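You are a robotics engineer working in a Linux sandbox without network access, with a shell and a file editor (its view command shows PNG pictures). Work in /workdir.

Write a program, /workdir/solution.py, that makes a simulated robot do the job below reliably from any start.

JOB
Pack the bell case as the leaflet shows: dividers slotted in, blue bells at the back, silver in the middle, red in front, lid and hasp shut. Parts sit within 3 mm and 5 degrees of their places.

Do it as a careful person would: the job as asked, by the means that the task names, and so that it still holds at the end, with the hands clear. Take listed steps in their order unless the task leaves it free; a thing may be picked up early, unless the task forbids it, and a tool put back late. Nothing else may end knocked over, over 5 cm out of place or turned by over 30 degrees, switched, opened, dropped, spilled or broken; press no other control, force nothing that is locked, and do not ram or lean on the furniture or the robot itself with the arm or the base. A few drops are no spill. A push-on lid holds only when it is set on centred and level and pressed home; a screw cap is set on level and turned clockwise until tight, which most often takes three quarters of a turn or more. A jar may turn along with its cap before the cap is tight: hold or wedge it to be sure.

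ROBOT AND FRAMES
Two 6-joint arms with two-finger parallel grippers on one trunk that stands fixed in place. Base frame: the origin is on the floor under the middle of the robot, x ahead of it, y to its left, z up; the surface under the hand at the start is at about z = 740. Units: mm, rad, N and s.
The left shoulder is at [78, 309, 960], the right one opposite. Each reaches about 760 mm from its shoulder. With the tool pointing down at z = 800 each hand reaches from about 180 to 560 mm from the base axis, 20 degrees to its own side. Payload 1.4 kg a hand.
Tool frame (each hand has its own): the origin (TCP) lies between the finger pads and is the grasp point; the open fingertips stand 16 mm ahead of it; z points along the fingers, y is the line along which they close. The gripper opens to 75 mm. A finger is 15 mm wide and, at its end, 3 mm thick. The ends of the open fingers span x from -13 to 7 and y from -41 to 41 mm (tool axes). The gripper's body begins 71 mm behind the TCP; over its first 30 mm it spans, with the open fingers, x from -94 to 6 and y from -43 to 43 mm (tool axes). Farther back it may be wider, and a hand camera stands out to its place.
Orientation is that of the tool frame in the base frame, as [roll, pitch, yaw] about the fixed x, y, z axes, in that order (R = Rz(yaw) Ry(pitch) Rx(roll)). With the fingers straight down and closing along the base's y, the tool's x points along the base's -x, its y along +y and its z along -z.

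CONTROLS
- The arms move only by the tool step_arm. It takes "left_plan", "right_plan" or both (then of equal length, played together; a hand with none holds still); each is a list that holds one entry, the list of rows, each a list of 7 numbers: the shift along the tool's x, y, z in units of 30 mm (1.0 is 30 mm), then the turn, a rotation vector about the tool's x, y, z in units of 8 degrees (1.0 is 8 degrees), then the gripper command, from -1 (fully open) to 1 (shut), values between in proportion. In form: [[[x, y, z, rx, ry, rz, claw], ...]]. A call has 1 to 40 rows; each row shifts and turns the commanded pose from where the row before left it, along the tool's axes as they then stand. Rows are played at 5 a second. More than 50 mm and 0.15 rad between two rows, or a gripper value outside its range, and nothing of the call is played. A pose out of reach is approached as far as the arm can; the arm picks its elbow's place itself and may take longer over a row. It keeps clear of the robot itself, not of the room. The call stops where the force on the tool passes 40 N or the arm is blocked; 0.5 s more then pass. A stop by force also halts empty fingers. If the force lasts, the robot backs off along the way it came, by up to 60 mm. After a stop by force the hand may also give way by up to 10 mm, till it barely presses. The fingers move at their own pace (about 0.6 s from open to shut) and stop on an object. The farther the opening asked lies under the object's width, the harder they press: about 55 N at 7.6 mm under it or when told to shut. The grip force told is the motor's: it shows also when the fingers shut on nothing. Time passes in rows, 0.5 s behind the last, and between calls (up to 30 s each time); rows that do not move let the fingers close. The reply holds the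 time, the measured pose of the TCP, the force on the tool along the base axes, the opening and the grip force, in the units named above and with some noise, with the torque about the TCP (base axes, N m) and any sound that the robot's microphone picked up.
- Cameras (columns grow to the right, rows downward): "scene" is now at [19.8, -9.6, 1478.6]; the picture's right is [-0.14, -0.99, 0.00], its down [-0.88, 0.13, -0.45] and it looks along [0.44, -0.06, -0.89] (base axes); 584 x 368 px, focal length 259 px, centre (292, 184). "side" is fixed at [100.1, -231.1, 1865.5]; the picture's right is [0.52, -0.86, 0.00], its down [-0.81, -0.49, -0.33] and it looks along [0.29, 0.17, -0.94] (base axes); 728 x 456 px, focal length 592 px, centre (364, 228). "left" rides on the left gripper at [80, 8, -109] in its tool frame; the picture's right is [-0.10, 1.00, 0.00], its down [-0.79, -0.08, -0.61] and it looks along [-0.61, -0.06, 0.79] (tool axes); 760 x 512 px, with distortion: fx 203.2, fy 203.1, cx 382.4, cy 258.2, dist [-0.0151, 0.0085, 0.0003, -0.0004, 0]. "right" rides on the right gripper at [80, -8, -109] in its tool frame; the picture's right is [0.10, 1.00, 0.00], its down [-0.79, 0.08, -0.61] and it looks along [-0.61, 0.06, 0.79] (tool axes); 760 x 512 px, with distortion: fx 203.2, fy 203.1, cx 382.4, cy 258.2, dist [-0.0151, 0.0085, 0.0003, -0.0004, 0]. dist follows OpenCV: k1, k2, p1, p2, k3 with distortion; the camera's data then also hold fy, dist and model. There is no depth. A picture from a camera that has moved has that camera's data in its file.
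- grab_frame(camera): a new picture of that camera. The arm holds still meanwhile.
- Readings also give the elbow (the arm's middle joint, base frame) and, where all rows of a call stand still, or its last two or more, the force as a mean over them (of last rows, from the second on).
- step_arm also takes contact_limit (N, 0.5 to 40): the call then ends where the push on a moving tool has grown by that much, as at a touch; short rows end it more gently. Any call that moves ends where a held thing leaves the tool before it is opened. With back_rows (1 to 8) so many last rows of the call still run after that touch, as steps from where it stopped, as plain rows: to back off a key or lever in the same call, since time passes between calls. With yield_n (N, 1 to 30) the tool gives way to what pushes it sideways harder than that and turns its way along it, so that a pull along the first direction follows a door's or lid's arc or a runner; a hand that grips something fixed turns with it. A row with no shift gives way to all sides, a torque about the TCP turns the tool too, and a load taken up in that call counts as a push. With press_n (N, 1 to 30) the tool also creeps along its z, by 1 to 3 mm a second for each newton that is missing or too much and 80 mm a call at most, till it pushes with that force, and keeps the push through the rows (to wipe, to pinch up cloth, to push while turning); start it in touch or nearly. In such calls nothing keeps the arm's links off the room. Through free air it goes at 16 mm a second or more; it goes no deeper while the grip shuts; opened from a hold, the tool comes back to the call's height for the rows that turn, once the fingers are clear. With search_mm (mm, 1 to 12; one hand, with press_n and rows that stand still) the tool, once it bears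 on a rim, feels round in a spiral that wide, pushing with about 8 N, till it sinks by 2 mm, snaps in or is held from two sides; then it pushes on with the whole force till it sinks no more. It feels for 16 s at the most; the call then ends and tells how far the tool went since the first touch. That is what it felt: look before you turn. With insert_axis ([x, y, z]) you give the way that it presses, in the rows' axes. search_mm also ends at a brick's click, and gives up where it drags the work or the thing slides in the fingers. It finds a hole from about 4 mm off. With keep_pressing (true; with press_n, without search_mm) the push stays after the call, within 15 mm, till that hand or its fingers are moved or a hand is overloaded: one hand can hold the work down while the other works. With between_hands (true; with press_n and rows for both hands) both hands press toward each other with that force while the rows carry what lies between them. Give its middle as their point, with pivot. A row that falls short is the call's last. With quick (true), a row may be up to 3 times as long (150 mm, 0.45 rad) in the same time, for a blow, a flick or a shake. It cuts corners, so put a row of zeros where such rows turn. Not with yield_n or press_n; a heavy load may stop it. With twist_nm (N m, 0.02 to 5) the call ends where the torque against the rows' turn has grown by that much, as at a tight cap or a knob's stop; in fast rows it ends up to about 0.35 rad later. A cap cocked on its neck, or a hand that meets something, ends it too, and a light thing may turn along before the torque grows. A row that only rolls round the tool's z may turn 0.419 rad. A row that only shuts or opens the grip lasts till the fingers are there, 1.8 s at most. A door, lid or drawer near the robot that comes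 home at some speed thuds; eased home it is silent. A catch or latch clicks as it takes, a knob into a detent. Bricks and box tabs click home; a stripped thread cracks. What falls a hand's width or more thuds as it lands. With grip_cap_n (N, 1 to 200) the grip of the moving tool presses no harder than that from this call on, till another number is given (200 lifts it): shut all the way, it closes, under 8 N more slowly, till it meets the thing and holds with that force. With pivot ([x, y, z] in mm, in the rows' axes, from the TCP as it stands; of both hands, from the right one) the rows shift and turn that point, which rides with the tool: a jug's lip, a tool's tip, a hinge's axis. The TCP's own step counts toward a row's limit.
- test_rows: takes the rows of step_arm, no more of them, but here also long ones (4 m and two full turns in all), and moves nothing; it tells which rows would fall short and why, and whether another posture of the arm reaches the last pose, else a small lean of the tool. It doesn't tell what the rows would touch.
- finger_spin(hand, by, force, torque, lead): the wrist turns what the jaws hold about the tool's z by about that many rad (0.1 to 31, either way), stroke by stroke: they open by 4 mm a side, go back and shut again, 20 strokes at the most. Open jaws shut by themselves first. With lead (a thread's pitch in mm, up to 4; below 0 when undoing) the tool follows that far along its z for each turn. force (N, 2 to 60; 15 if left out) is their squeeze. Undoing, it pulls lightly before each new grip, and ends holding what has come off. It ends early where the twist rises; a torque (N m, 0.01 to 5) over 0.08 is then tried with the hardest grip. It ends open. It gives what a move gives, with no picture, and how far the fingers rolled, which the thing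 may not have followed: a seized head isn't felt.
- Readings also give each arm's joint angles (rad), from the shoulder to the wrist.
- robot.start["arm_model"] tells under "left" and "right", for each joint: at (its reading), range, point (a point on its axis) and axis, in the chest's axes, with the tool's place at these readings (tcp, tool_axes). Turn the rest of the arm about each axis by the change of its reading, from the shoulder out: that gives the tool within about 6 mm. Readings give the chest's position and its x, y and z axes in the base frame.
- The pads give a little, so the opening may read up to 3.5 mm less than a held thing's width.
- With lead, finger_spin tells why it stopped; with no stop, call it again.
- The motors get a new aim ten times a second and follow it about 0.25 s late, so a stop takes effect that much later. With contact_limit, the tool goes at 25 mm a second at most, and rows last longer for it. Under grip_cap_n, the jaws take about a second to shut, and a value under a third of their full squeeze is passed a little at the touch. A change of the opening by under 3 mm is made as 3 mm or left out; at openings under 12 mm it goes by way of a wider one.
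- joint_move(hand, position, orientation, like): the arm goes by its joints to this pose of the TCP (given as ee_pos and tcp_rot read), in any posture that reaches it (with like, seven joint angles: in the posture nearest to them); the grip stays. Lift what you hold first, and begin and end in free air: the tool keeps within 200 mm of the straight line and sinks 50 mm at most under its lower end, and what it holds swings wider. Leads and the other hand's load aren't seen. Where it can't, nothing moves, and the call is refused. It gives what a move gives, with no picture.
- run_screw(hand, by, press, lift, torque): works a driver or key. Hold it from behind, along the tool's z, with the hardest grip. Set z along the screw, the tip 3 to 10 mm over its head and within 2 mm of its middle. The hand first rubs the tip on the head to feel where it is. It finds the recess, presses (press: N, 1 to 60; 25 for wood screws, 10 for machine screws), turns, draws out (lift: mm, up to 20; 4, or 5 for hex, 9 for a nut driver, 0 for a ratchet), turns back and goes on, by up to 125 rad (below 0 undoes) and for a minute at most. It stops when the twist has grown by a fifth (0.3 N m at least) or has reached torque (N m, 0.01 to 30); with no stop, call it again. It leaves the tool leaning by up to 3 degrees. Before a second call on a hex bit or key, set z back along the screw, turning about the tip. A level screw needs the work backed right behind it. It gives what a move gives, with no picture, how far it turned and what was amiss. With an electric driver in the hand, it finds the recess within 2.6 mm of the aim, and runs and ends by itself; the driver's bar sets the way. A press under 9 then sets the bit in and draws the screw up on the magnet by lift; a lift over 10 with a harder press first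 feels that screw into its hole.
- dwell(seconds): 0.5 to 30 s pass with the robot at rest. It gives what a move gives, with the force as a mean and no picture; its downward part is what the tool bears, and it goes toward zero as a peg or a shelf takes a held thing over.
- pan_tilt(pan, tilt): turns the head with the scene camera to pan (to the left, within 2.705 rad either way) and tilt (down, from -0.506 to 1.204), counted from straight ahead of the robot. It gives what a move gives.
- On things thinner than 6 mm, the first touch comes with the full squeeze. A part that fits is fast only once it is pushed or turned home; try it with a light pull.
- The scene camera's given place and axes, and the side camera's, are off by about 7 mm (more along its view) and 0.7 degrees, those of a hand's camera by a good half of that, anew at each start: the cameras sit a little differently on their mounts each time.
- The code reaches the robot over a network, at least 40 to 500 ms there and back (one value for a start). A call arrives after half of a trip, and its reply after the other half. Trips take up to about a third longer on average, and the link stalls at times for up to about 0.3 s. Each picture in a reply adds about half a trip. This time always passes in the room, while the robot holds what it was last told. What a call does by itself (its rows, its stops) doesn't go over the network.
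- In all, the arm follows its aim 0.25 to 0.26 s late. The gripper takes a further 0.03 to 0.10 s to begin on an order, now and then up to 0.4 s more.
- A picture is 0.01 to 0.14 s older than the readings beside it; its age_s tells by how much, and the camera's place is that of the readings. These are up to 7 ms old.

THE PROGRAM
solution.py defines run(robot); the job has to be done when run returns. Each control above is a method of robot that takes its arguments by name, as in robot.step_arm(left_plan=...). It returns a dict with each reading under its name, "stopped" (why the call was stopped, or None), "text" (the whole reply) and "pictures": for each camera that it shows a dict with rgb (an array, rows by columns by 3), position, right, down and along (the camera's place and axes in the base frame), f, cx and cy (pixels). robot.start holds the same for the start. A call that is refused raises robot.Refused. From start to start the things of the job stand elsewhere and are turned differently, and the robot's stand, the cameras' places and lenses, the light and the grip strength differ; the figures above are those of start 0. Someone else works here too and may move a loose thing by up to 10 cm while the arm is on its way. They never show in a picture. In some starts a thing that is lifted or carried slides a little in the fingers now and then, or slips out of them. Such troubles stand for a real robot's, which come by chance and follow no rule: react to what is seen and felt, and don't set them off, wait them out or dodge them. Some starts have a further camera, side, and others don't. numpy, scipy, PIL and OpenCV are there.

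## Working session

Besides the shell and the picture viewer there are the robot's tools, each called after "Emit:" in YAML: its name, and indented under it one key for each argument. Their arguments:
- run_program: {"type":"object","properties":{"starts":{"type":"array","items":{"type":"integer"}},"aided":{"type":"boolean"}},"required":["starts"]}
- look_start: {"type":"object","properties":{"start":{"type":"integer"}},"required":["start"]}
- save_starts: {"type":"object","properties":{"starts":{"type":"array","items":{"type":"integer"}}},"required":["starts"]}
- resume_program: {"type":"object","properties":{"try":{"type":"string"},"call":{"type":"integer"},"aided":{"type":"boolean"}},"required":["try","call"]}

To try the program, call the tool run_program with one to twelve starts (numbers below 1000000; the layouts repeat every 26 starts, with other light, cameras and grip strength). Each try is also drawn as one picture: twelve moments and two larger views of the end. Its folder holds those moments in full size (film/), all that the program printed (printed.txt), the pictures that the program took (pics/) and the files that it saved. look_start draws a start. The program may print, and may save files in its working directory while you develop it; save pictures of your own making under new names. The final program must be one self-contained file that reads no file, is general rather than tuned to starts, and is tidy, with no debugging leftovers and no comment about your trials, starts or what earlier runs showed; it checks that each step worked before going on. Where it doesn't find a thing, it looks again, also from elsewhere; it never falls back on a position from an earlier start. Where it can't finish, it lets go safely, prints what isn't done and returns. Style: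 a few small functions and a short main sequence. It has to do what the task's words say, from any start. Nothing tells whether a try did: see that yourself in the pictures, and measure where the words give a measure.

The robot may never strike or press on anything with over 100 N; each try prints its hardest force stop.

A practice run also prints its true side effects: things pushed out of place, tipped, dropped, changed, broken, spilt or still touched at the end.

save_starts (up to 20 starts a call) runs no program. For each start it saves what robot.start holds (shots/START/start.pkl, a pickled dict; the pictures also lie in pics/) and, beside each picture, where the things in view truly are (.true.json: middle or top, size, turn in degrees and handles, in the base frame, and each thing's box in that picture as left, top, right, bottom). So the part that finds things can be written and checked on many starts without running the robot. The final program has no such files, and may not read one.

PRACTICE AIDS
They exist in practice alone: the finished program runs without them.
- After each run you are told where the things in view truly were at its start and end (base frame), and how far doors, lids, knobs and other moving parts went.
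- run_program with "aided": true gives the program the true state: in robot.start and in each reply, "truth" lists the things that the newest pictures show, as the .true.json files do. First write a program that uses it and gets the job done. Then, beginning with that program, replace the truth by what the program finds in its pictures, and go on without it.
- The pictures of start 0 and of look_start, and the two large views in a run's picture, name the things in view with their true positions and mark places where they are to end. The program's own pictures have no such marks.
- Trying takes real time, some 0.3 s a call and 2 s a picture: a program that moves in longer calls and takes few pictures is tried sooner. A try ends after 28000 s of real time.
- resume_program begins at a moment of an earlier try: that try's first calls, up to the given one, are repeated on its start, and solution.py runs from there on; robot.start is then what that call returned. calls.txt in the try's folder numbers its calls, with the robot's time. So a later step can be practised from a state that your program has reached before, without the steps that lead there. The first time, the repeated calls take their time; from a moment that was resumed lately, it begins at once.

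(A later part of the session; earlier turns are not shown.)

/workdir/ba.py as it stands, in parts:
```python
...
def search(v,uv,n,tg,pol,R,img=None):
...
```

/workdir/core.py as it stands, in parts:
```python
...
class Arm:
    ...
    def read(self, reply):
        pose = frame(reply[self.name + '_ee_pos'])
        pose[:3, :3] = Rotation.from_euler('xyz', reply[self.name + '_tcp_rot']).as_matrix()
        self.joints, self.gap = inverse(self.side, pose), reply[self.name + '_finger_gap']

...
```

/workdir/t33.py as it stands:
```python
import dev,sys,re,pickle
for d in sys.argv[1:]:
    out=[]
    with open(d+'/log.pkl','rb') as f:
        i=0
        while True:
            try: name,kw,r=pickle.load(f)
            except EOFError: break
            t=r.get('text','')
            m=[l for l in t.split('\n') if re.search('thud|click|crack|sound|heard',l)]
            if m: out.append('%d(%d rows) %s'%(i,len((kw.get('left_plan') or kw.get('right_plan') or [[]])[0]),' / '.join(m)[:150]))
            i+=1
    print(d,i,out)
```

Emit:
run_program:
  starts: [95,96,97,98,99,100,101,102,103,104,105,106]

```text
start 95: the program ran to its end; ended at 1049 s after 573 calls; force stops 0; side effects: none; picture: runs/052_start95/film.png
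truly, at the start (base frame, mm): bell case middle [447.0, 153.0, 768.0], turned -90.0 degrees; long divider middle [508.0, 424.0, 767.0], turned -78.0 degrees; short divider middle [430.0, 407.0, 767.0], turned -78.0 degrees; long divider middle [469.0, 415.0, 767.0], turned -78.0 degrees; short divider middle [391.0, 399.0, 767.0], turned -78.0 degrees; blue souvenir bell middle [519.0, -141.0, 788.0], turned 87.0 degrees; blue souvenir bell middle [366.0, -209.0, 788.0], turned 87.0 degrees; blue souvenir bell middle [447.0, -63.0, 788.0], turned 87.0 degrees; silver souvenir bell middle [372.0, -59.0, 788.0], turned 87.0 degrees; silver souvenir bell middle [515.0, -216.0, 788.0], turned 87.0 degrees; silver souvenir bell middle [444.0, -138.0, 788.0], turned 87.0 degrees; red souvenir bell middle [441.0, -213.0, 788.0], turned 87.0 degrees; red souvenir bell middle [522.0, -66.0, 788.0], turned 87.0 degrees; red souvenir bell middle [369.0, -134.0, 788.0], turned 87.0 degrees; brass hasp middle [582.0, 154.0, 991.0], turned to 80.0 degrees (shut 0.0, open 100.0); bell case lid middle [585.0, 154.0, 877.0], turned to 100.0 degrees (shut 0.0, open 100.0)
truly, at the end (base frame, mm): bell case middle [448.0, 153.0, 768.0], turned -90.0 degrees; long divider middle [478.0, 153.0, 769.0], turned 90.0 degrees; short divider middle [451.0, 124.0, 769.0], turned 180.0 degrees; long divider middle [425.0, 154.0, 769.0], turned 90.0 degrees; short divider middle [451.0, 182.0, 769.0], turned 180.0 degrees; blue souvenir bell middle [504.0, 95.0, 790.0], turned 77.0 degrees; blue souvenir bell middle [503.0, 212.0, 790.0], turned 135.0 degrees; blue souvenir bell middle [503.0, 154.0, 790.0], turned 113.0 degrees; silver souvenir bell middle [451.0, 212.0, 790.0], turned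 113.0 degrees; silver souvenir bell middle [452.0, 95.0, 790.0], turned 112.0 degrees; silver souvenir bell middle [453.0, 153.0, 790.0], turned 100.0 degrees; red souvenir bell middle [399.0, 153.0, 790.0], turned 125.0 degrees; red souvenir bell middle [400.0, 95.0, 790.0], turned 112.0 degrees; red souvenir bell middle [399.0, 212.0, 790.0], turned 146.0 degrees; divider tray middle [448.0, 411.0, 753.0], turned -78.0 degrees; brass hasp middle [363.0, 153.0, 783.0], turned to -0.0 degrees (shut 0.0, open 100.0)
truly, parts that move: brass hasp turns from 0 (shut) to 100 (open) degrees: 80 at the start, -0 to 80.1 on the way, -0 at the end; bell case lid turns from 0 (shut) to 100 (open) degrees: 100 at the start, -0 to 100 on the way, -0 at the end

start 96: the program ran to its end; ended at 823 s after 496 calls; force stops 0; side effects: none; picture: runs/052_start96/film.png
truly, at the start (base frame, mm): bell case middle [476.0, 93.0, 768.0], turned -77.0 degrees; long divider middle [518.0, 415.0, 767.0], turned -76.0 degrees; short divider middle [441.0, 395.0, 767.0], turned -76.0 degrees; long divider middle [480.0, 405.0, 767.0], turned -76.0 degrees; short divider middle [402.0, 386.0, 767.0], turned -76.0 degrees; blue souvenir bell middle [509.0, -185.0, 788.0], turned 88.0 degrees; blue souvenir bell middle [357.0, -255.0, 788.0], turned 88.0 degrees; blue souvenir bell middle [437.0, -108.0, 788.0], turned 88.0 degrees; silver souvenir bell middle [362.0, -105.0, 788.0], turned 88.0 degrees; silver souvenir bell middle [507.0, -260.0, 788.0], turned 88.0 degrees; silver souvenir bell middle [434.0, -183.0, 788.0], turned 88.0 degrees; red souvenir bell middle [432.0, -257.0, 788.0], turned 88.0 degrees; red souvenir bell middle [512.0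, -110.0, 788.0], turned 88.0 degrees; red souvenir bell middle [359.0, -180.0, 788.0], turned 88.0 degrees; brass hasp middle [607.0, 122.0, 991.0], turned to 80.0 degrees (shut 0.0, open 100.0); bell case lid middle [611.0, 123.0, 877.0], turned to 100.0 degrees (shut 0.0, open 100.0)
truly, at the end (base frame, mm): bell case middle [476.0, 93.0, 768.0], turned -78.0 degrees; long divider middle [454.0, 88.0, 769.0], turned 102.0 degrees; short divider middle [485.0, 65.0, 769.0], turned -168.0 degrees; long divider middle [505.0, 100.0, 769.0], turned 102.0 degrees; short divider middle [473.0, 122.0, 769.0], turned -168.0 degrees; blue souvenir bell middle [544.0, 49.0, 790.0], turned -176.0 degrees; blue souvenir bell middle [531.0, 105.0, 790.0], turned 147.0 degrees; blue souvenir bell middle [519.0, 162.0, 790.0], turned 136.0 degrees; silver souvenir bell middle [467.0, 150.0, 790.0], turned 113.0 degrees; silver souvenir bell middle [493.0, 37.0, 790.0], turned 131.0 degrees; silver souvenir bell middle [479.0, 93.0, 790.0], turned 114.0 degrees; red souvenir bell middle [429.0, 83.0, 790.0], turned 138.0 degrees; red souvenir bell middle [417.0, 140.0, 790.0], turned 124.0 degrees; red souvenir bell middle [442.0, 25.0, 790.0], turned 118.0 degrees; divider tray middle [460.0, 400.0, 753.0], turned -76.0 degrees; souvenir bell tray middle [434.0, -183.0, 747.0], turned -92.0 degrees
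truly, parts that move: brass hasp turns from 0 (shut) to 100 (open) degrees: 80 at the start, -0 to 80.1 on the way, 0 at the end; bell case lid turns from 0 (shut) to 100 (open) degrees: 100 at the start, -0 to 100 on the way, -0 at the end

start 97: the program ran to its end; ended at 1003 s after 617 calls; force stops 0; side effects: none; picture: runs/052_start97/film.png
truly, at the start (base frame, mm): bell case middle [458.0, 163.0, 768.0], turned -94.0 degrees; long divider middle [521.0, 392.0, 767.0], turned -85.0 degrees; short divider middle [441.0, 385.0, 767.0], turned -85.0 degrees; long divider middle [481.0, 388.0, 767.0], turned -85.0 degrees; short divider middle [402.0, 382.0, 767.0], turned -85.0 degrees; blue souvenir bell middle [521.0, -124.0, 788.0], turned 173.0 degrees; blue souvenir bell middle [360.0, -215.0, 788.0], turned 90.0 degrees; blue souvenir bell middle [435.0, -65.0, 788.0], turned 90.0 degrees; silver souvenir bell middle [360.0, -65.0, 788.0], turned 90.0 degrees; silver souvenir bell middle [510.0, -215.0, 788.0], turned 90.0 degrees; silver souvenir bell middle [435.0, -140.0, 788.0], turned 90.0 degrees; red souvenir bell middle [448.0, -223.0, 788.0], turned -28.0 degrees; red souvenir bell middle [510.0, -65.0, 788.0], turned 90.0 degrees; red souvenir bell middle [360.0, -140.0, 788.0], turned 90.0 degrees; brass hasp middle [592.0, 154.0, 991.0], turned to 80.0 degrees (shut 0.0, open 100.0); bell case lid middle [596.0, 154.0, 877.0], turned to 100.0 degrees (shut 0.0, open 100.0)
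truly, at the end (base frame, mm): bell case middle [458.0, 163.0, 768.0], turned -94.0 degrees; long divider middle [488.0, 161.0, 769.0], turned -94.0 degrees; short divider middle [459.0, 134.0, 769.0], turned 176.0 degrees; long divider middle [436.0, 165.0, 769.0], turned 86.0 degrees; short divider middle [464.0, 192.0, 769.0], turned 176.0 degrees; blue souvenir bell middle [510.0, 102.0, 790.0], turned -150.0 degrees; blue souvenir bell middle [514.0, 160.0, 790.0], turned 134.0 degrees; blue souvenir bell middle [519.0, 218.0, 790.0], turned 122.0 degrees; silver souvenir bell middle [466.0, 221.0, 790.0], turned 97.0 degrees; silver souvenir bell middle [459.0, 104.0, 790.0], turned 96.0 degrees; silver souvenir bell middle [463.0, 163.0, 790.0], turned 120.0 degrees; red souvenir bell middle [411.0, 167.0, 790.0], turned 26.0 degrees; red souvenir bell middle [407.0, 109.0, 790.0], turned 108.0 degrees; red souvenir bell middle [414.0, 225.0, 790.0], turned 108.0 degrees; divider tray middle [457.0, 387.0, 753.0], turned -85.0 degrees; brass hasp middle [374.0, 170.0, 783.0], turned to -0.0 degrees (shut 0.0, open 100.0)
truly, parts that move: brass hasp turns from 0 (shut) to 100 (open) degrees: 80 at the start, -0 to 80.1 on the way, -0 at the end; bell case lid turns from 0 (shut) to 100 (open) degrees: 100 at the start, -0 to 100 on the way, -0 at the end
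Trouble: stopped in row 8 (right hand): the held thing left the tool; the commanded pose is now the measured one

start 98: the program ran to its end; ended at 983 s after 666 calls; force stops 0; side effects: none; picture: runs/052_start98/film.png
truly, at the start (base frame, mm): bell case middle [408.0, -9.0, 768.0], turned -110.0 degrees; long divider middle [472.0, 270.0, 767.0], turned -83.0 degrees; short divider middle [392.0, 261.0, 767.0], turned -83.0 degrees; long divider middle [432.0, 266.0, 767.0], turned -83.0 degrees; short divider middle [353.0, 256.0, 767.0], turned -83.0 degrees; blue souvenir bell middle [460.0, -290.0, 788.0], turned 90.0 degrees; blue souvenir bell middle [310.0, -365.0, 788.0], turned 90.0 degrees; blue souvenir bell middle [385.0, -215.0, 788.0], turned 90.0 degrees; silver souvenir bell middle [310.0, -215.0, 788.0], turned 90.0 degrees; silver souvenir bell middle [460.0, -365.0, 788.0], turned 90.0 degrees; silver souvenir bell middle [385.0, -290.0, 788.0], turned 90.0 degrees; red souvenir bell middle [385.0, -365.0, 788.0], turned 90.0 degrees; red souvenir bell middle [460.0, -215.0, 788.0], turned 90.0 degrees; red souvenir bell middle [310.0, -290.0, 788.0], turned 90.0 degrees; brass hasp middle [534.0, -55.0, 991.0], turned to 80.0 degrees (shut 0.0, open 100.0); souvenir bell tray middle [385.0, -290.0, 747.0], turned -90.0 degrees
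truly, at the end (base frame, mm): bell case middle [408.0, -10.0, 768.0], turned -110.0 degrees; long divider middle [387.0, -2.0, 769.0], turned -110.0 degrees; short divider middle [402.0, -38.0, 769.0], turned -20.0 degrees; long divider middle [436.0, -20.0, 769.0], turned -110.0 degrees; short divider middle [422.0, 16.0, 769.0], turned -20.0 degrees; blue souvenir bell middle [460.0, -28.0, 790.0], turned 10.0 degrees; blue souvenir bell middle [481.0, 27.0, 790.0], turned 131.0 degrees; silver souvenir bell middle [392.0, -66.0, 790.0], turned 107.0 degrees; red souvenir bell middle [363.0, 7.0, 790.0], turned 97.0 degrees; red souvenir bell middle [344.0, -48.0, 790.0], turned 96.0 degrees; divider tray middle [413.0, 263.0, 753.0], turned -83.0 degrees; souvenir bell tray middle [385.0, -290.0, 747.0], turned -90.0 degrees
truly, parts that move: brass hasp turns from 0 (shut) to 100 (open) degrees: 80 at the start, -0 to 80.1 on the way, -0 at the end; bell case lid turns from 0 (shut) to 100 (open) degrees: 100 at the start, -0 to 100 on the way, -0 at the end

start 99: the program ran to its end; ended at 884 s after 512 calls; force stops 0; side effects: none; picture: runs/052_start99/film.png
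truly, at the start (base frame, mm): bell case middle [348.0, 119.0, 768.0], turned -89.0 degrees; long divider middle [410.0, 402.0, 767.0], turned -85.0 degrees; short divider middle [330.0, 395.0, 767.0], turned -85.0 degrees; long divider middle [370.0, 399.0, 767.0], turned -85.0 degrees; short divider middle [291.0, 392.0, 767.0], turned -85.0 degrees; blue souvenir bell middle [420.0, -168.0, 788.0], turned 91.0 degrees; blue souvenir bell middle [271.0, -246.0, 788.0], turned 91.0 degrees; blue souvenir bell middle [343.0, -95.0, 788.0], turned 91.0 degrees; silver souvenir bell middle [268.0, -96.0, 788.0], turned 91.0 degrees; silver souvenir bell middle [421.0, -243.0, 788.0], turned 91.0 degrees; silver souvenir bell middle [345.0, -170.0, 788.0], turned 91.0 degrees; red souvenir bell middle [346.0, -245.0, 788.0], turned 91.0 degrees; red souvenir bell middle [418.0, -93.0, 788.0], turned 91.0 degrees; red souvenir bell middle [270.0, -171.0, 788.0], turned 91.0 degrees; brass hasp middle [482.0, 121.0, 991.0], turned to 80.0 degrees (shut 0.0, open 100.0); bell case lid middle [486.0, 121.0, 877.0], turned to 100.0 degrees (shut 0.0, open 100.0)
truly, at the end (base frame, mm): bell case middle [349.0, 119.0, 768.0], turned -89.0 degrees; long divider middle [379.0, 119.0, 769.0], turned 91.0 degrees; short divider middle [353.0, 90.0, 769.0], turned -179.0 degrees; long divider middle [327.0, 119.0, 769.0], turned 91.0 degrees; short divider middle [352.0, 148.0, 769.0], turned -179.0 degrees; blue souvenir bell middle [406.0, 119.0, 790.0], turned 32.0 degrees; blue souvenir bell middle [408.0, 61.0, 790.0], turned 33.0 degrees; blue souvenir bell middle [403.0, 178.0, 790.0], turned 141.0 degrees; silver souvenir bell middle [353.0, 119.0, 790.0], turned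 57.0 degrees; silver souvenir bell middle [354.0, 60.0, 790.0], turned 115.0 degrees; silver souvenir bell middle [353.0, 179.0, 790.0], turned 144.0 degrees; red souvenir bell middle [301.0, 60.0, 790.0], turned 117.0 degrees; red souvenir bell middle [300.0, 177.0, 790.0], turned 140.0 degrees; red souvenir bell middle [301.0, 118.0, 790.0], turned 56.0 degrees; divider tray middle [349.0, 397.0, 753.0], turned -85.0 degrees; bell case lid middle [352.0, 119.0, 828.0], turned to -0.0 degrees (shut 0.0, open 100.0)
truly, parts that move: brass hasp turns from 0 (shut) to 100 (open) degrees: 80 at the start, 0 to 80.1 on the way, -0 at the end; bell case lid turns from 0 (shut) to 100 (open) degrees: 100 at the start, -0 to 100 on the way, -0 at the end

start 100: the program ran to its end; ended at 717 s after 471 calls; force stops 0; side effects: none; picture: runs/052_start100/film.png
truly, at the start (base frame, mm): bell case middle [412.0, -24.0, 768.0], turned -93.0 degrees; long divider middle [456.0, 249.0, 767.0], turned -89.0 degrees; short divider middle [376.0, 248.0, 767.0], turned -89.0 degrees; long divider middle [416.0, 248.0, 767.0], turned -89.0 degrees; short divider middle [336.0, 248.0, 767.0], turned -89.0 degrees; blue souvenir bell middle [460.0, -290.0, 788.0], turned 90.0 degrees; blue souvenir bell middle [310.0, -365.0, 788.0], turned 90.0 degrees; blue souvenir bell middle [385.0, -215.0, 788.0], turned 90.0 degrees; silver souvenir bell middle [310.0, -215.0, 788.0], turned 90.0 degrees; silver souvenir bell middle [460.0, -365.0, 788.0], turned 90.0 degrees; silver souvenir bell middle [385.0, -290.0, 788.0], turned 90.0 degrees; red souvenir bell middle [385.0, -365.0, 788.0], turned 90.0 degrees; red souvenir bell middle [460.0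, -215.0, 788.0], turned 90.0 degrees; red souvenir bell middle [310.0, -290.0, 788.0], turned 90.0 degrees; souvenir bell tray middle [385.0, -290.0, 747.0], turned -90.0 degrees; brass hasp middle [546.0, -30.0, 991.0], turned to 80.0 degrees (shut 0.0, open 100.0)
truly, at the end (base frame, mm): bell case middle [412.0, -24.0, 768.0], turned -93.0 degrees; long divider middle [442.0, -25.0, 769.0], turned -93.0 degrees; short divider middle [414.0, -53.0, 769.0], turned -3.0 degrees; long divider middle [390.0, -22.0, 769.0], turned -93.0 degrees; short divider middle [417.0, 5.0, 769.0], turned -3.0 degrees; blue souvenir bell middle [466.0, -85.0, 790.0], turned 160.0 degrees; blue souvenir bell middle [468.0, -27.0, 790.0], turned 160.0 degrees; blue souvenir bell middle [471.0, 32.0, 790.0], turned 85.0 degrees; silver souvenir bell middle [417.0, -24.0, 790.0], turned 64.0 degrees; silver souvenir bell middle [420.0, 34.0, 790.0], turned 66.0 degrees; red souvenir bell middle [363.0, -80.0, 790.0], turned 111.0 degrees; red souvenir bell middle [365.0, -21.0, 790.0], turned 169.0 degrees; souvenir bell tray middle [385.0, -290.0, 747.0], turned -90.0 degrees; divider tray middle [399.0, 248.0, 753.0], turned -89.0 degrees; bell case leaflet middle [635.0, -334.0, 873.0], turned -93.0 degrees
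truly, parts that move: brass hasp turns from 0 (shut) to 100 (open) degrees: 80 at the start, -0 to 80.1 on the way, 0 at the end; bell case lid turns from 0 (shut) to 100 (open) degrees: 100 at the start, -0 to 100 on the way, -0 at the end

start 101: the program ran to its end; ended at 800 s after 505 calls; force stops 0; side effects: none; picture: runs/052_start101/film.png
truly, at the start (base frame, mm): bell case middle [403.0, 73.0, 768.0], turned -79.0 degrees; long divider middle [422.0, 407.0, 767.0], turned -82.0 degrees; short divider middle [343.0, 396.0, 767.0], turned -82.0 degrees; long divider middle [382.0, 402.0, 767.0], turned -82.0 degrees; short divider middle [303.0, 390.0, 767.0], turned -82.0 degrees; blue souvenir bell middle [416.0, -193.0, 788.0], turned 90.0 degrees; blue souvenir bell middle [266.0, -267.0, 788.0], turned 90.0 degrees; blue souvenir bell middle [342.0, -117.0, 788.0], turned 90.0 degrees; silver souvenir bell middle [267.0, -117.0, 788.0], turned 90.0 degrees; silver souvenir bell middle [433.0, -287.0, 788.0], turned -29.0 degrees; silver souvenir bell middle [341.0, -192.0, 788.0], turned 90.0 degrees; red souvenir bell middle [341.0, -267.0, 788.0], turned 90.0 degrees; red souvenir bell middle [417.0, -118.0, 788.0], turned 90.0 degrees; red souvenir bell middle [266.0, -192.0, 788.0], turned 90.0 degrees; brass hasp middle [534.0, 99.0, 991.0], turned to 80.0 degrees (shut 0.0, open 100.0); bell case lid middle [538.0, 100.0, 877.0], turned to 100.0 degrees (shut 0.0, open 100.0)
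truly, at the end (base frame, mm): bell case middle [403.0, 73.0, 768.0], turned -79.0 degrees; long divider middle [433.0, 79.0, 769.0], turned 101.0 degrees; short divider middle [412.0, 45.0, 769.0], turned -169.0 degrees; long divider middle [381.0, 69.0, 769.0], turned 101.0 degrees; short divider middle [401.0, 103.0, 769.0], turned -169.0 degrees; blue souvenir bell middle [458.0, 84.0, 790.0], turned -179.0 degrees; blue souvenir bell middle [447.0, 141.0, 790.0], turned 27.0 degrees; blue souvenir bell middle [469.0, 27.0, 790.0], turned 98.0 degrees; silver souvenir bell middle [408.0, 75.0, 790.0], turned 63.0 degrees; silver souvenir bell middle [419.0, 16.0, 790.0], turned 3.0 degrees; silver souvenir bell middle [395.0, 132.0, 790.0], turned 97.0 degrees; red souvenir bell middle [344.0, 122.0, 790.0], turned 146.0 degrees; red souvenir bell middle [367.0, 8.0, 790.0], turned 123.0 degrees; red souvenir bell middle [356.0, 64.0, 790.0], turned 61.0 degrees; divider tray middle [362.0, 399.0, 753.0], turned -81.0 degrees; souvenir bell tray middle [341.0, -193.0, 747.0], turned -90.0 degrees
truly, parts that move: brass hasp turns from 0 (shut) to 100 (open) degrees: 80 at the start, -0 to 80.7 on the way, 0 at the end; bell case lid turns from 0 (shut) to 100 (open) degrees: 100 at the start, -0 to 100 on the way, -0 at the end

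start 102: the program ran to its end; ended at 873 s after 549 calls; force stops 0; side effects: none; picture: runs/052_start102/film.png
truly, at the start (base frame, mm): bell case middle [396.0, 193.0, 768.0], turned -114.0 degrees; long divider middle [422.0, 440.0, 767.0], turned -103.0 degrees; short divider middle [344.0, 458.0, 767.0], turned -103.0 degrees; long divider middle [383.0, 449.0, 767.0], turned -103.0 degrees; short divider middle [305.0, 467.0, 767.0], turned -103.0 degrees; blue souvenir bell middle [421.0, -76.0, 788.0], turned 91.0 degrees; blue souvenir bell middle [272.0, -153.0, 788.0], turned 91.0 degrees; blue souvenir bell middle [344.0, -2.0, 788.0], turned 91.0 degrees; silver souvenir bell middle [269.0, -3.0, 788.0], turned 91.0 degrees; silver souvenir bell middle [422.0, -151.0, 788.0], turned 91.0 degrees; silver souvenir bell middle [346.0, -77.0, 788.0], turned 91.0 degrees; red souvenir bell middle [347.0, -152.0, 788.0], turned 91.0 degrees; red souvenir bell middle [419.0, -1.0, 788.0], turned 91.0 degrees; red souvenir bell middle [271.0, -78.0, 788.0], turned 91.0 degrees; brass hasp middle [519.0, 139.0, 991.0], turned to 80.0 degrees (shut 0.0, open 100.0); bell case lid middle [523.0, 137.0, 877.0], turned to 100.0 degrees (shut 0.0, open 100.0)
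truly, at the end (base frame, mm): bell case middle [397.0, 192.0, 768.0], turned -114.0 degrees; long divider middle [424.0, 180.0, 769.0], turned 66.0 degrees; short divider middle [389.0, 164.0, 769.0], turned 156.0 degrees; long divider middle [376.0, 201.0, 769.0], turned -114.0 degrees; short divider middle [412.0, 218.0, 769.0], turned 156.0 degrees; blue souvenir bell middle [447.0, 171.0, 790.0], turned 127.0 degrees; blue souvenir bell middle [426.0, 116.0, 790.0], turned 80.0 degrees; blue souvenir bell middle [471.0, 224.0, 790.0], turned 123.0 degrees; silver souvenir bell middle [378.0, 137.0, 790.0], turned 25.0 degrees; silver souvenir bell middle [401.0, 189.0, 790.0], turned 139.0 degrees; silver souvenir bell middle [423.0, 244.0, 790.0], turned 103.0 degrees; red souvenir bell middle [353.0, 212.0, 790.0], turned 117.0 degrees; red souvenir bell middle [330.0, 158.0, 790.0], turned 141.0 degrees; red souvenir bell middle [377.0, 265.0, 790.0], turned 105.0 degrees; divider tray middle [363.0, 453.0, 753.0], turned -103.0 degrees; brass hasp middle [319.0, 227.0, 783.0], turned to 1.7 degrees (shut 0.0, open 100.0)
truly, parts that move: brass hasp turns from 0 (shut) to 100 (open) degrees: 80 at the start, 1.7 to 80.1 on the way, 1.7 at the end; bell case lid turns from 0 (shut) to 100 (open) degrees: 100 at the start, -0 to 100 on the way, -0 at the end
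Trouble: stopped in row 6 (right hand): the held thing left the tool; the commanded pose is now the measured one

start 103: the program ran to its end; ended at 735 s after 479 calls; force stops 0; side effects: none; picture: runs/052_start103/film.png
truly, at the start (base frame, mm): bell case middle [437.0, 84.0, 768.0], turned -89.0 degrees; long divider middle [465.0, 318.0, 767.0], turned -108.0 degrees; short divider middle [389.0, 343.0, 767.0], turned -108.0 degrees; long divider middle [427.0, 330.0, 767.0], turned -108.0 degrees; short divider middle [351.0, 355.0, 767.0], turned -108.0 degrees; blue souvenir bell middle [469.0, -230.0, 788.0], turned 91.0 degrees; blue souvenir bell middle [320.0, -309.0, 788.0], turned 91.0 degrees; blue souvenir bell middle [392.0, -157.0, 788.0], turned 91.0 degrees; silver souvenir bell middle [317.0, -159.0, 788.0], turned 91.0 degrees; silver souvenir bell middle [470.0, -305.0, 788.0], turned 91.0 degrees; silver souvenir bell middle [394.0, -232.0, 788.0], turned 91.0 degrees; red souvenir bell middle [395.0, -307.0, 788.0], turned 91.0 degrees; red souvenir bell middle [467.0, -155.0, 788.0], turned 91.0 degrees; red souvenir bell middle [319.0, -234.0, 788.0], turned 91.0 degrees; souvenir bell tray middle [394.0, -232.0, 747.0], turned -89.0 degrees; brass hasp middle [571.0, 87.0, 991.0], turned to 80.0 degrees (shut 0.0, open 100.0)
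truly, at the end (base frame, mm): bell case middle [437.0, 84.0, 768.0], turned -89.0 degrees; long divider middle [468.0, 85.0, 769.0], turned 91.0 degrees; short divider middle [442.0, 55.0, 769.0], turned -179.0 degrees; long divider middle [415.0, 83.0, 769.0], turned 91.0 degrees; short divider middle [441.0, 113.0, 769.0], turned -179.0 degrees; blue souvenir bell middle [495.0, 27.0, 790.0], turned 164.0 degrees; blue souvenir bell middle [494.0, 85.0, 790.0], turned 164.0 degrees; blue souvenir bell middle [493.0, 143.0, 790.0], turned 127.0 degrees; silver souvenir bell middle [442.0, 25.0, 790.0], turned 91.0 degrees; silver souvenir bell middle [441.0, 85.0, 790.0], turned 128.0 degrees; silver souvenir bell middle [439.0, 144.0, 790.0], turned 152.0 degrees; red souvenir bell middle [389.0, 84.0, 790.0], turned 128.0 degrees; red souvenir bell middle [391.0, 25.0, 790.0], turned 115.0 degrees; red souvenir bell middle [388.0, 141.0, 790.0], turned 55.0 degrees; divider tray middle [407.0, 337.0, 753.0], turned -108.0 degrees; souvenir bell tray middle [394.0, -232.0, 747.0], turned -89.0 degrees
truly, parts that move: brass hasp turns from 0 (shut) to 100 (open) degrees: 80 at the start, -0 to 80.1 on the way, 0 at the end; bell case lid turns from 0 (shut) to 100 (open) degrees: 100 at the start, -0 to 100 on the way, -0 at the end

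start 104: the program ran to its end; ended at 1190 s after 600 calls; force stops 0; side effects: none; picture: runs/052_start104/film.png
truly, at the start (base frame, mm): bell case middle [443.0, 59.0, 768.0], turned -86.0 degrees; long divider middle [446.0, 333.0, 767.0], turned -101.0 degrees; short divider middle [368.0, 349.0, 767.0], turned -101.0 degrees; long divider middle [407.0, 341.0, 767.0], turned -101.0 degrees; short divider middle [329.0, 357.0, 767.0], turned -101.0 degrees; blue souvenir bell middle [463.0, -222.0, 788.0], turned 93.0 degrees; blue souvenir bell middle [317.0, -305.0, 788.0], turned 93.0 degrees; blue souvenir bell middle [383.0, -151.0, 788.0], turned 93.0 degrees; silver souvenir bell middle [309.0, -156.0, 788.0], turned 93.0 degrees; silver souvenir bell middle [467.0, -297.0, 788.0], turned 93.0 degrees; silver souvenir bell middle [388.0, -226.0, 788.0], turned 93.0 degrees; red souvenir bell middle [404.0, -310.0, 788.0], turned -112.0 degrees; red souvenir bell middle [458.0, -147.0, 788.0], turned 93.0 degrees; red souvenir bell middle [313.0, -230.0, 788.0], turned 93.0 degrees; brass hasp middle [577.0, 69.0, 991.0], turned to 80.0 degrees (shut 0.0, open 100.0); bell case lid middle [581.0, 69.0, 877.0], turned to 100.0 degrees (shut 0.0, open 100.0)
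truly, at the end (base frame, mm): bell case middle [443.0, 59.0, 768.0], turned -86.0 degrees; short divider middle [449.0, 30.0, 769.0], turned -176.0 degrees; long divider middle [474.0, 61.0, 769.0], turned 94.0 degrees; short divider middle [445.0, 89.0, 769.0], turned -176.0 degrees; blue souvenir bell middle [503.0, 6.0, 790.0], turned 120.0 degrees; blue souvenir bell middle [500.0, 63.0, 790.0], turned 157.0 degrees; blue souvenir bell middle [495.0, 121.0, 790.0], turned 132.0 degrees; silver souvenir bell middle [446.0, 60.0, 790.0], turned 75.0 degrees; silver souvenir bell middle [452.0, 1.0, 790.0], turned 123.0 degrees; silver souvenir bell middle [442.0, 118.0, 790.0], turned 120.0 degrees; red souvenir bell middle [391.0, 114.0, 790.0], turned -82.0 degrees; red souvenir bell middle [399.0, -2.0, 790.0], turned 120.0 degrees; red souvenir bell middle [394.0, 56.0, 790.0], turned 140.0 degrees; divider tray middle [378.0, 347.0, 753.0], turned -101.0 degrees; souvenir bell tray middle [388.0, -226.0, 747.0], turned -87.0 degrees; bell case leaflet middle [657.0, -352.0, 873.0], turned -91.0 degrees
truly, parts that move: brass hasp turns from 0 (shut) to 100 (open) degrees: 80 at the start, -0 to 80.1 on the way, 0 at the end; bell case lid turns from 0 (shut) to 100 (open) degrees: 100 at the start, -0 to 100 on the way, -0 at the end

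start 105: the program ran to its end; ended at 945 s after 559 calls; force stops 0; side effects: none; picture: runs/052_start105/film.png
truly, at the start (base frame, mm): bell case middle [383.0, 168.0, 768.0], turned -89.0 degrees; long divider middle [413.0, 439.0, 767.0], turned -86.0 degrees; short divider middle [333.0, 433.0, 767.0], turned -86.0 degrees; long divider middle [373.0, 436.0, 767.0], turned -86.0 degrees; short divider middle [293.0, 430.0, 767.0], turned -86.0 degrees; blue souvenir bell middle [408.0, -141.0, 788.0], turned 85.0 degrees; blue souvenir bell middle [252.0, -204.0, 788.0], turned 85.0 degrees; blue souvenir bell middle [340.0, -60.0, 788.0], turned 85.0 degrees; silver souvenir bell middle [265.0, -54.0, 788.0], turned 85.0 degrees; silver souvenir bell middle [418.0, -234.0, 788.0], turned -96.0 degrees; silver souvenir bell middle [334.0, -135.0, 788.0], turned 85.0 degrees; red souvenir bell middle [327.0, -210.0, 788.0], turned 85.0 degrees; red souvenir bell middle [415.0, -67.0, 788.0], turned 85.0 degrees; red souvenir bell middle [259.0, -129.0, 788.0], turned 85.0 degrees; brass hasp middle [517.0, 170.0, 991.0], turned to 80.0 degrees (shut 0.0, open 100.0); bell case lid middle [521.0, 170.0, 877.0], turned to 100.0 degrees (shut 0.0, open 100.0)
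truly, at the end (base frame, mm): bell case middle [383.0, 168.0, 768.0], turned -89.0 degrees; long divider middle [413.0, 169.0, 769.0], turned 91.0 degrees; short divider middle [387.0, 139.0, 769.0], turned -179.0 degrees; long divider middle [360.0, 168.0, 769.0], turned 91.0 degrees; short divider middle [386.0, 197.0, 769.0], turned -179.0 degrees; blue souvenir bell middle [437.0, 169.0, 790.0], turned 132.0 degrees; blue souvenir bell middle [441.0, 110.0, 790.0], turned 13.0 degrees; blue souvenir bell middle [437.0, 227.0, 790.0], turned 119.0 degrees; silver souvenir bell middle [387.0, 170.0, 790.0], turned 86.0 degrees; silver souvenir bell middle [389.0, 110.0, 790.0], turned -24.0 degrees; silver souvenir bell middle [385.0, 226.0, 790.0], turned 117.0 degrees; red souvenir bell middle [336.0, 168.0, 790.0], turned 87.0 degrees; red souvenir bell middle [333.0, 227.0, 790.0], turned 170.0 degrees; red souvenir bell middle [336.0, 109.0, 790.0], turned 49.0 degrees; divider tray middle [355.0, 435.0, 753.0], turned -86.0 degrees; brass hasp middle [298.0, 166.0, 783.0], turned to 0.0 degrees (shut 0.0, open 100.0)
truly, parts that move: brass hasp turns from 0 (shut) to 100 (open) degrees: 80 at the start, -0 to 80.1 on the way, 0 at the end; bell case lid turns from 0 (shut) to 100 (open) degrees: 100 at the start, -0 to 100 on the way, -0 at the end

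start 106: the program ran to its end; ended at 781 s after 523 calls; force stops 0; side effects: none; picture: runs/052_start106/film.png
truly, at the start (base frame, mm): bell case middle [430.0, -28.0, 768.0], turned -83.0 degrees; long divider middle [462.0, 274.0, 767.0], turned -80.0 degrees; short divider middle [384.0, 261.0, 767.0], turned -80.0 degrees; long divider middle [423.0, 267.0, 767.0], turned -80.0 degrees; short divider middle [344.0, 254.0, 767.0], turned -80.0 degrees; blue souvenir bell middle [459.0, -286.0, 788.0], turned 92.0 degrees; blue souvenir bell middle [312.0, -366.0, 788.0], turned 92.0 degrees; blue souvenir bell middle [381.0, -214.0, 788.0], turned 92.0 degrees; silver souvenir bell middle [307.0, -217.0, 788.0], turned 92.0 degrees; silver souvenir bell middle [462.0, -361.0, 788.0], turned 92.0 degrees; silver souvenir bell middle [384.0, -289.0, 788.0], turned 92.0 degrees; red souvenir bell middle [387.0, -364.0, 788.0], turned 92.0 degrees; red souvenir bell middle [456.0, -211.0, 788.0], turned 92.0 degrees; red souvenir bell middle [309.0, -291.0, 788.0], turned 92.0 degrees; souvenir bell tray middle [384.0, -289.0, 747.0], turned -88.0 degrees; brass hasp middle [563.0, -11.0, 991.0], turned to 80.0 degrees (shut 0.0, open 100.0)
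truly, at the end (base frame, mm): bell case middle [430.0, -28.0, 768.0], turned -83.0 degrees; long divider middle [461.0, -24.0, 769.0], turned -83.0 degrees; short divider middle [438.0, -57.0, 769.0], turned 7.0 degrees; long divider middle [408.0, -31.0, 769.0], turned -83.0 degrees; short divider middle [431.0, 2.0, 769.0], turned 7.0 degrees; blue souvenir bell middle [494.0, -79.0, 790.0], turned 135.0 degrees; blue souvenir bell middle [480.0, 37.0, 790.0], turned 52.0 degrees; blue souvenir bell middle [486.0, -21.0, 790.0], turned 100.0 degrees; silver souvenir bell middle [435.0, -28.0, 790.0], turned 88.0 degrees; silver souvenir bell middle [441.0, -86.0, 790.0], turned 146.0 degrees; silver souvenir bell middle [428.0, 31.0, 790.0], turned 75.0 degrees; red souvenir bell middle [375.0, 25.0, 790.0], turned 87.0 degrees; red souvenir bell middle [390.0, -92.0, 790.0], turned 124.0 degrees; red souvenir bell middle [383.0, -34.0, 790.0], turned 87.0 degrees; souvenir bell tray middle [384.0, -289.0, 747.0], turned -88.0 degrees; divider tray middle [405.0, 264.0, 753.0], turned -80.0 degrees
truly, parts that move: brass hasp turns from 0 (shut) to 100 (open) degrees: 80 at the start, -0 to 80 on the way, -0 at the end; bell case lid turns from 0 (shut) to 100 (open) degrees: 100 at the start, -0 to 100 on the way, -0 at the end
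```

```bash
cd /workdir && cat > chk.py <<'E'
"""bell errors from the end truth: rows 'start | case x y yaw | divider x y ... | b x y ... | s ... | r ...'"""
import sys,numpy as np
for line in open(sys.argv[1]):
    n,c,d,*bells=[np.array(p.split(),float) for p in line.split('|')]
    a=np.radians(c[2]+90); R=np.array([[np.cos(a),-np.sin(a)],[np.sin(a),np.cos(a)]]); d=d.reshape(-1,2)
    mid=c[:2]+R@(3.9,0)
    slots=np.array([(26.25,0),(-26.25,0),(0,29.25),(0,-29.25)])@R.T
    de=np.array([min((q-mid-slots),key=np.linalg.norm) for q in d]); mid2=mid+de.sum(0)/(len(de)+1)
    errs=[min(np.linalg.norm(q-mid2-R@(x,y)) for y in(-58.5,0,58.5)) for x,b in zip((52.5,0,-52.5),bells) for q in b.reshape(-1,2)]
    print(int(n[0]),'dividers %d max %.1f'%(len(d),np.linalg.norm(de,axis=1).max()),'bells %d max %.1f'%(len(errs),max(errs)),np.round(errs,1))
E
cat > v/052.txt <<'E'
95|448 153 -90|478 153 451 124 425 154 451 182|504 95 503 212 503 154|451 212 452 95 453 153|399 153 400 95 399 212
96|476 93 -78|454 88 485 65 505 100 473 122|544 49 531 105 519 162|467 150 493 37 479 93|429 83 417 140 442 25
97|458 163 -94|488 161 459 134 436 165 464 192|510 102 514 160 519 218|466 221 459 104 463 163|411 167 407 109 414 225
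98|408 -10 -110|387 -2 402 -38 436 -20 422 16|460 -28 481 27|392 -66|363 7 344 -48
99|349 119 -89|379 119 353 90 327 119 352 148|406 119 408 61 403 178|353 119 354 60 353 179|301 60 300 177 301 118
100|412 -24 -93|442 -25 414 -53 390 -22 417 5|466 -85 468 -27 471 32|417 -24 420 34|363 -80 365 -21
101|403 73 -79|433 79 412 45 381 69 401 103|458 84 447 141 469 27|408 75 419 16 395 132|344 122 367 8 356 64
102|397 192 -114|424 180 389 164 376 201 412 218|447 171 426 116 471 224|378 137 401 189 423 244|353 212 330 158 377 265
103|437 84 -89|468 85 442 55 415 83 441 113|495 27 494 85 493 143|442 25 441 85 439 144|389 84 391 25 388 141
104|443 59 -86|449 30 474 61 445 89|503 6 500 63 495 121|446 60 452 1 442 118|391 114 399 -2 394 56
105|383 168 -89|413 169 387 139 360 168 386 197|437 169 441 110 437 227|387 170 389 110 385 226|336 168 333 227 336 109
106|430 -28 -83|461 -24 438 -57 408 -31 431 2|494 -79 480 37 486 -21|435 -28 441 -86 428 31|375 25 390 -92 383 -34
E
python3 chk.py v/052.txt; python3 t33.py runs/052_*; grep -h " lid " runs/052_*/notes.txt; for s in 98 100 102; do echo $s; grep " put \|TROUBLE\|review\|aside\| hasp \|pushed" runs/052_start$s/notes.txt | cut -c1-110; done; cat mont.py; ls runs/052_start98/film runs/052_start98/pics | tail -12
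```

```text
95 dividers 4 max 1.2 bells 9 max 1.6 [0.3 0.9 1.2 0.5 0.7 1.6 0.2 1.2 0.3]
96 dividers 4 max 0.9 bells 9 max 1.9 [1.9 0.4 0.5 1.  1.5 0.8 1.  1.2 1.9]
97 dividers 4 max 1.0 bells 9 max 1.8 [1.1 0.7 0.8 0.3 1.4 1.2 1.6 1.8 0.5]
98 dividers 4 max 0.9 bells 5 max 1.6 [1.5 1.1 0.3 0.6 1.6]
99 dividers 4 max 0.5 bells 9 max 1.9 [1.2 1.8 1.3 0.2 0.6 1.9 0.5 0.8 0.7]
100 dividers 4 max 0.9 bells 7 max 2.8 [0.9 0.5 0.3 1.2 1.3 2.8 1.7]
101 dividers 4 max 0.6 bells 9 max 1.6 [0.3 0.4 0.7 1.6 1.2 0.9 0.6 1.6 0.8]
102 dividers 4 max 1.0 bells 9 max 2.1 [2.1 1.5 1.6 1.5 1.8 1.1 0.6 1.6 1. ]
103 dividers 4 max 1.0 bells 9 max 2.0 [0.6 0.1 0.4 0.7 1.1 2.  0.9 1.2 0.6]
104 dividers 3 max 0.9 bells 9 max 1.5 [1.5 0.5 0.6 1.3 0.7 1.1 0.3 0.7 0.9]
105 dividers 4 max 0.8 bells 9 max 2.1 [2.1 1.1 1.2 1.8 1.4 0.9 2.  1.2 0.9]
106 dividers 4 max 1.1 bells 9 max 0.9 [0.4 0.6 0.5 0.8 0.7 0.9 0.9 0.6 0.7]
runs/052_start100 472 []
runs/052_start101 506 []
runs/052_start102 550 []
runs/052_start103 480 []
runs/052_start104 601 []
runs/052_start105 560 []
runs/052_start106 524 []
runs/052_start95 574 []
runs/052_start96 497 []
runs/052_start97 618 []
runs/052_start98 667 []
runs/052_start99 513 []
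460 lid 24 -0.80 25.90 False [-1.7  0.0  3.2]
495 lid 24 -0.50 25.70 False [-3.1  1.9  3.1]
536 lid 20 -1.10 25.90 False [-6.8  1.3  7.9]
469 lid 28 -0.50 25.80 False [-2.5  1.0  4.9]
590 lid 28 1.00 25.70 False [-2.3  0.8  6.4]
549 lid 24 -1.40 26.00 False [-5.4  4.0  5.4]
510 lid 28 -0.80 25.90 False [-2.9 -0.5  3.8]
560 lid 28 -1.10 25.70 False [-3.4  0.1  5.5]
486 lid 28 -0.50 25.80 False [-3.4  1.7  4.6]
607 lid 28 -0.50 25.80 False [-5.2  1.2  6.6]
650 lid 24 -0.20 26.00 False [-4.0  2.9  5.6]
486 lid 24 -0.80 25.70 False [-3.1  0.2  5.7]
98
 59 put long [0.0 0.0 0.4 0.0 0.0 0.0] 0.14
105 put long [0.0 0.0 0.2 0.0 0.0 0.0] -0.56
143 put short [ 0.0  0.0 -0.2  0.0  0.0  0.0] 0.14
179 put short [0.0 0.0 0.1 0.0 0.0 0.0] 0.14
205 put blue [-0.5  0.3  0.0  0.0  0.0  0.0] 1.89
249 put blue [-0.5 -0.1  0.0  0.0  0.0  0.0] 1.89
285 put blue [0.1 0.2 0.0 0.0 0.0 0.0] 1.89
318 put silver [-1.0 -0.6  0.0  0.0  0.0  0.0] 0.77
340 put silver [-1.4 -1.0  0.0  0.0  0.0  0.0] 0.77
370 put silver [-0.6 -1.0  0.0  0.0  0.0  0.0] 0.77
413 put red [-1.7 -1.5  0.0  0.0  0.0  0.0] 0.77
451 put red [-0.6 -2.9  0.0  0.0  0.0  0.0] 0.77
480 put red [-1.7 -1.9  0.0  0.0  0.0  0.0] 0.77
511 put red [-0.6 -2.7  0.0  0.0  0.0  0.0] 0.77
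543 put red [-1.2 -2.0  0.0  0.0  0.0  0.0] 0.77
578 put red [-3.0 -1.5  0.0  0.0  0.0  0.0] 0.77
612 put red [-1.2 -0.8  0.0  0.0  0.0  0.0] 0.77
640 put red [ 0.5 -0.0  0.0  0.0  0.0  0.0] 1.33
658 hasp 79.63 0.50 [2.3 1.2 0.7] [19.3 20.9 20.4 24.2 22.1 49.8 42.0 41.7]
659 pushed [-5.4  2.8  4.7] [-90.9  -9.1  27.1]
661 hasp 0.18 0.62 [-0.3 -0.3  0.1] [62.0 62.1 47.9  8.2  8.0  9.3 17.5 17.8]
662 pushed [-9.6  4.7  9.9] [-95.4  -7.7  26.4]
664 hasp -1.44 0.67 [ 0.1 -1.3  1.2] [63.0 67.4 44.3  8.5  7.2 10.8 11.3 18.7]
100
 46 put long [0.0 0.0 0.5 0.0 0.0 0.0] 0.14
 73 put long [0.0 0.0 0.2 0.0 0.0 0.0] -0.56
100 put short [0.0 0.0 0.3 0.0 0.0 0.0] 0.14
123 put short [ 0.0  0.0 -0.0  0.0  0.0  0.0] 0.14
164 put blue [-0.3 -0.2  0.0  0.0  0.0  0.0] 1.89
198 put blue [-0.4 -0.2  0.0  0.0  0.0  0.0] 1.89
226 put blue [0.4 0.5 0.0 0.0 0.0 0.0] 1.89
262 put silver [ 0.2 -0.1  0.0  0.0  0.0  0.0] 0.77
295 put silver [ 0.7 -0.6  0.0  0.0  0.0  0.0] 0.77
334 put silver [ 1.4 -0.4  0.0  0.0  0.0  0.0] 1.33
377 put red [-0.3 -0.2  0.0  0.0  0.0  0.0] 0.77
402 put red [-0.8 -0.5  0.0  0.0  0.0  0.0] 0.77
450 put red [ 1.2 -0.4  0.0  0.0  0.0  0.0] 1.33
466 hasp 77.99 0.62 [2.6 1.7 0.8] [21.8 23.6 23.7 24.1 60.4 62.3 56.1 55.2]
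467 pushed [-4.9  3.2  3.4] [-89.4 -10.2  26.0]
469 hasp -1.47 0.77 [ 0.0 -1.1  1.0] [76.5 76.5 25.0 17.1  7.1 11.1 16.2 16.3]
102
 66 put long [0.0 0.0 0.6 0.0 0.0 0.0] -0.56
104 put long [0.0 0.0 0.3 0.0 0.0 0.0] -0.56
136 put short [0.0 0.0 0.1 0.0 0.0 0.0] 0.14
158 put short [ 0.0  0.0 -0.1  0.0  0.0  0.0] 0.14
200 put blue [-1.0  0.1  0.0  0.0  0.0  0.0] 1.89
228 put blue [-1.0  0.7  0.0  0.0  0.0  0.0] 1.89
250 put blue [1.0 0.2 0.0 0.0 0.0 0.0] 1.33
285 put silver [-0.2 -0.3  0.0  0.0  0.0  0.0] 0.77
295 TROUBLE stopped in row 6 (right hand): the held thing left the tool; the commanded pose is now the measure
366 put silver [ 1.6 -1.2  0.0  0.0  0.0  0.0] 1.89
398 put silver [1.5 0.1 0.0 0.0 0.0 0.0] 1.33
446 put red [0.7 0.0 0.0 0.0 0.0 0.0] 0.77
474 put red [0.4 0.7 0.0 0.0 0.0 0.0] 1.89
525 put red [ 1.7 -0.3  0.0  0.0  0.0  0.0] 1.33
541 hasp 76.10 0.57 [1.8 0.2 0.2] [21.2 17.6 20.5 27.8 56.7 57.3 57.4 53.5]
542 pushed [-12.7   4.8  17.4] [-93.6  -8.4  26.1]
544 hasp 0.57 0.62 [ 0.0 -1.0  0.8] [61.6 61.9 46.9  6.1  7.9  7.9  5.4 11.9]
545 pushed [-13.0   5.9  23.1] [-93.0  -8.0  26.4]
547 hasp 0.02 0.62 [-0.2 -0.8  0.6] [61.9 61.2 42.8  8.8  8.3  8.7  6.8 12.6]
import sys
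from PIL import Image
# usage: mont.py out cols scale crop(l,t,r,b|-) files...
out,cols,sc,crop=sys.argv[1],int(sys.argv[2]),float(sys.argv[3]),sys.argv[4]
ims=[Image.open(f).convert('RGB') for f in sys.argv[5:]]
if crop!='-': ims=[im.crop(tuple(map(int,crop.split(',')))) for im in ims]
ims=[im.resize((int(im.width*sc),int(im.height*sc)),Image.BICUBIC) for im in ims]
w,h=max(i.width for i in ims),max(i.height for i in ims)
M=Image.new('RGB',(w*cols,h*((len(ims)+cols-1)//cols)))
for j,im in enumerate(ims): M.paste(im,((j%cols)*w,(j//cols)*h))
M.save(out)
691_right.json
691_right.png
695_right.json
695_right.png
698_left.json
698_left.png
713_left.json
713_left.png
717_left.json
717_left.png
720_left.json
720_left.png
```

```bash
cd /workdir && cat >> v/052.txt <<'E'
72|408 -10 -110|387 -2 401 -39 436 -20 421 17|441 -83 481 26 460 -27|412 -10 391 -67 431 45|362 7 344 -48 382 61
91|477 63 -92|481 34 455 64 482 92|533 61 533 4 533 120|482 121 481 5 482 64|428 6 431 123 429 64
E
cat > t34.py <<'E'
"""true against measured bell errors"""
import sys,re,glob,numpy as np,pickle
np.set_printoptions(precision=2,suppress=True,linewidth=200)
rows=[]
for f in sys.argv[1:]:
  for line in open(f):
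    n,c,d,*bells=[np.array(p.split(),float) for p in line.split('|')]; n=int(n[0])
    d=d.reshape(-1,2); best=None
    B=np.concatenate(bells).reshape(-1,2)
    def at(yaw):
        a=np.radians(yaw+90); R=np.array([[np.cos(a),-np.sin(a)],[np.sin(a),np.cos(a)]]); mid=c[:2]+R@(3.9,0)
        slots=np.array([(26.25,0),(-26.25,0),(0,29.25),(0,-29.25)])@R.T
        de=np.array([min((q-mid-slots),key=np.linalg.norm) for q in d]); return R,mid+de.sum(0)/(len(de)+1)
    R,mid=at(c[2])
    true={}
    for k,(x,b) in enumerate(zip((52.5,0,-52.5),bells)):
        for q in b.reshape(-1,2):
            l=R.T@(q-mid); j=int(np.argmin(np.abs(l[1]-np.array([58.5,0,-58.5])))); true[3*k+j]=l-(x,(58.5,0,-58.5)[j])
    run=sorted(glob.glob('runs/05*_start%d/notes.txt'%n))[-1]
    i=0;tries=0;last=None
    for l in open(run):
        w=l.split()
        if w[1]=='look': last=w[2:4]
        if w[1]=='put' and w[2] in('blue','silver','red') and last[1]=='case':
            e=np.array(re.search(r'\[(.*?)\]',l).group(1).split(),float)[:2]; tilt=round(float(w[-1])/0.07+13)
            if np.linalg.norm(e)<min(2.1+0.2*tries,2.7):
                if i in true: rows.append((n,i,last[0]=='left',tilt,*e,*true[i]))
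                i+=1;tries=0
            else: tries+=1
    if i!=9: print(n,'count',i); rows=[r for r in rows if r[0]!=n]
A=np.array(rows,float); pickle.dump(A,open('v/err.pkl','wb'))
def show(tag,m):
    if m.sum(): print(tag,int(m.sum()),'true',A[m,6:].mean(0),A[m,6:].std(0),'meas',A[m,4:6].mean(0),A[m,4:6].std(0),'true-meas',(A[m,6:]-A[m,4:6]).mean(0),(A[m,6:]-A[m,4:6]).std(0))
for k in range(3): show('row%d'%k,A[:,1]//3==k)
for k in range(3): show('col%d'%k,A[:,1]%3==k)
for k in range(9): show('place%d'%k,A[:,1]==k)
for k in (0,1): show('left%d'%k,A[:,2]==k)
for k in (24,32,40): show('tilt%d'%k,A[:,3]==k)
show('all',A[:,0]>0)
E
python3 t34.py v/052.txt; python3 - <<'E'
import json,glob
print(open('/workdir/start0/pics/000_scene.json').read()[:1500])
E
```

```text
row0 41 true [-0.18  0.29] [0.97 0.61] meas [-0.2   0.02] [0.71 0.54] true-meas [0.03 0.27] [0.44 0.41]
row1 39 true [0.32 0.11] [0.91 0.74] meas [-0.01 -0.11] [0.84 0.68] true-meas [0.32 0.21] [0.65 0.55]
row2 40 true [0.75 0.17] [0.72 0.53] meas [-0.01 -0.08] [0.85 0.6 ] true-meas [0.76 0.26] [0.65 0.47]
col0 39 true [-0.16  0.11] [0.85 0.62] meas [-0.47 -0.12] [0.74 0.6 ] true-meas [0.32 0.22] [0.72 0.52]
col1 41 true [0.2  0.23] [0.95 0.65] meas [-0.17 -0.1 ] [0.73 0.66] true-meas [0.37 0.33] [0.74 0.43]
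col2 40 true [0.82 0.23] [0.77 0.63] meas [0.41 0.05] [0.68 0.55] true-meas [0.41 0.18] [0.5  0.47]
place0 14 true [-0.47  0.06] [0.93 0.44] meas [-0.48 -0.22] [0.6  0.36] true-meas [0.01 0.28] [0.44 0.4 ]
place1 14 true [-0.55  0.26] [0.83 0.63] meas [-0.46 -0.04] [0.49 0.6 ] true-meas [-0.09  0.3 ] [0.53 0.35]
place2 13 true [0.54 0.56] [0.71 0.64] meas [0.37 0.35] [0.67 0.46] true-meas [0.17 0.22] [0.28 0.46]
place3 13 true [-0.29  0.17] [0.85 0.79] meas [-0.66  0.03] [0.73 0.54] true-meas [0.37 0.13] [0.87 0.65]
place4 13 true [0.54 0.3 ] [0.8  0.84] meas [ 0.15 -0.07] [0.64 0.83] true-meas [0.38 0.37] [0.6  0.44]
place5 13 true [ 0.71 -0.15] [0.74 0.46] meas [ 0.49 -0.28] [0.7  0.62] true-meas [0.22 0.14] [0.37 0.49]
place6 12 true [0.36 0.11] [0.38 0.57] meas [-0.27 -0.15] [0.84 0.81] true-meas [0.62 0.26] [0.64 0.46]
place7 14 true [0.65 0.13] [0.7  0.41] meas [-0.17 -0.2 ] [0.87 0.52] true-meas [0.82 0.33] [0.75 0.49]
place8 14 true [1.19 0.27] [0.72 0.57] meas [0.37 0.09] [0.67 0.37] true-meas [0.81 0.19] [0.51 0.46]
left0 93 true [0.52 0.21] [0.83 0.65] meas [ 0.08 -0.08] [0.77 0.65] true-meas [0.43 0.29] [0.64 0.5 ]
left1 27 true [-0.48  0.12] [0.93 0.58] meas [-0.63  0.03] [0.67 0.42] true-meas [0.15 0.09] [0.69 0.36]
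tilt24 33 true [0.35 0.01] [0.69 0.57] meas [-0.55 -0.35] [0.75 0.55] true-meas [0.9  0.36] [0.79 0.61]
tilt32 34 true [0.67 0.28] [0.93 0.57] meas [0.36 0.06] [0.68 0.45] true-meas [0.31 0.22] [0.47 0.4 ]
tilt40 53 true [0.02 0.25] [1.01 0.69] meas [-0.06  0.05] [0.75 0.67] true-meas [0.08 0.19] [0.45 0.42]
all 120 true [0.29 0.19] [0.95 0.64] meas [-0.07 -0.06] [0.81 0.61] true-meas [0.37 0.25] [0.66 0.48]
{"position": [19.8, -9.6, 1478.6], "right": [-0.1433, -0.9897, 0.0], "down": [-0.8842, 0.1281, -0.4491], "along": [0.4445, -0.0644, -0.8935], "f": 259.4, "cx": 292.0, "cy": 184.0, "age_s": 0.123}
```

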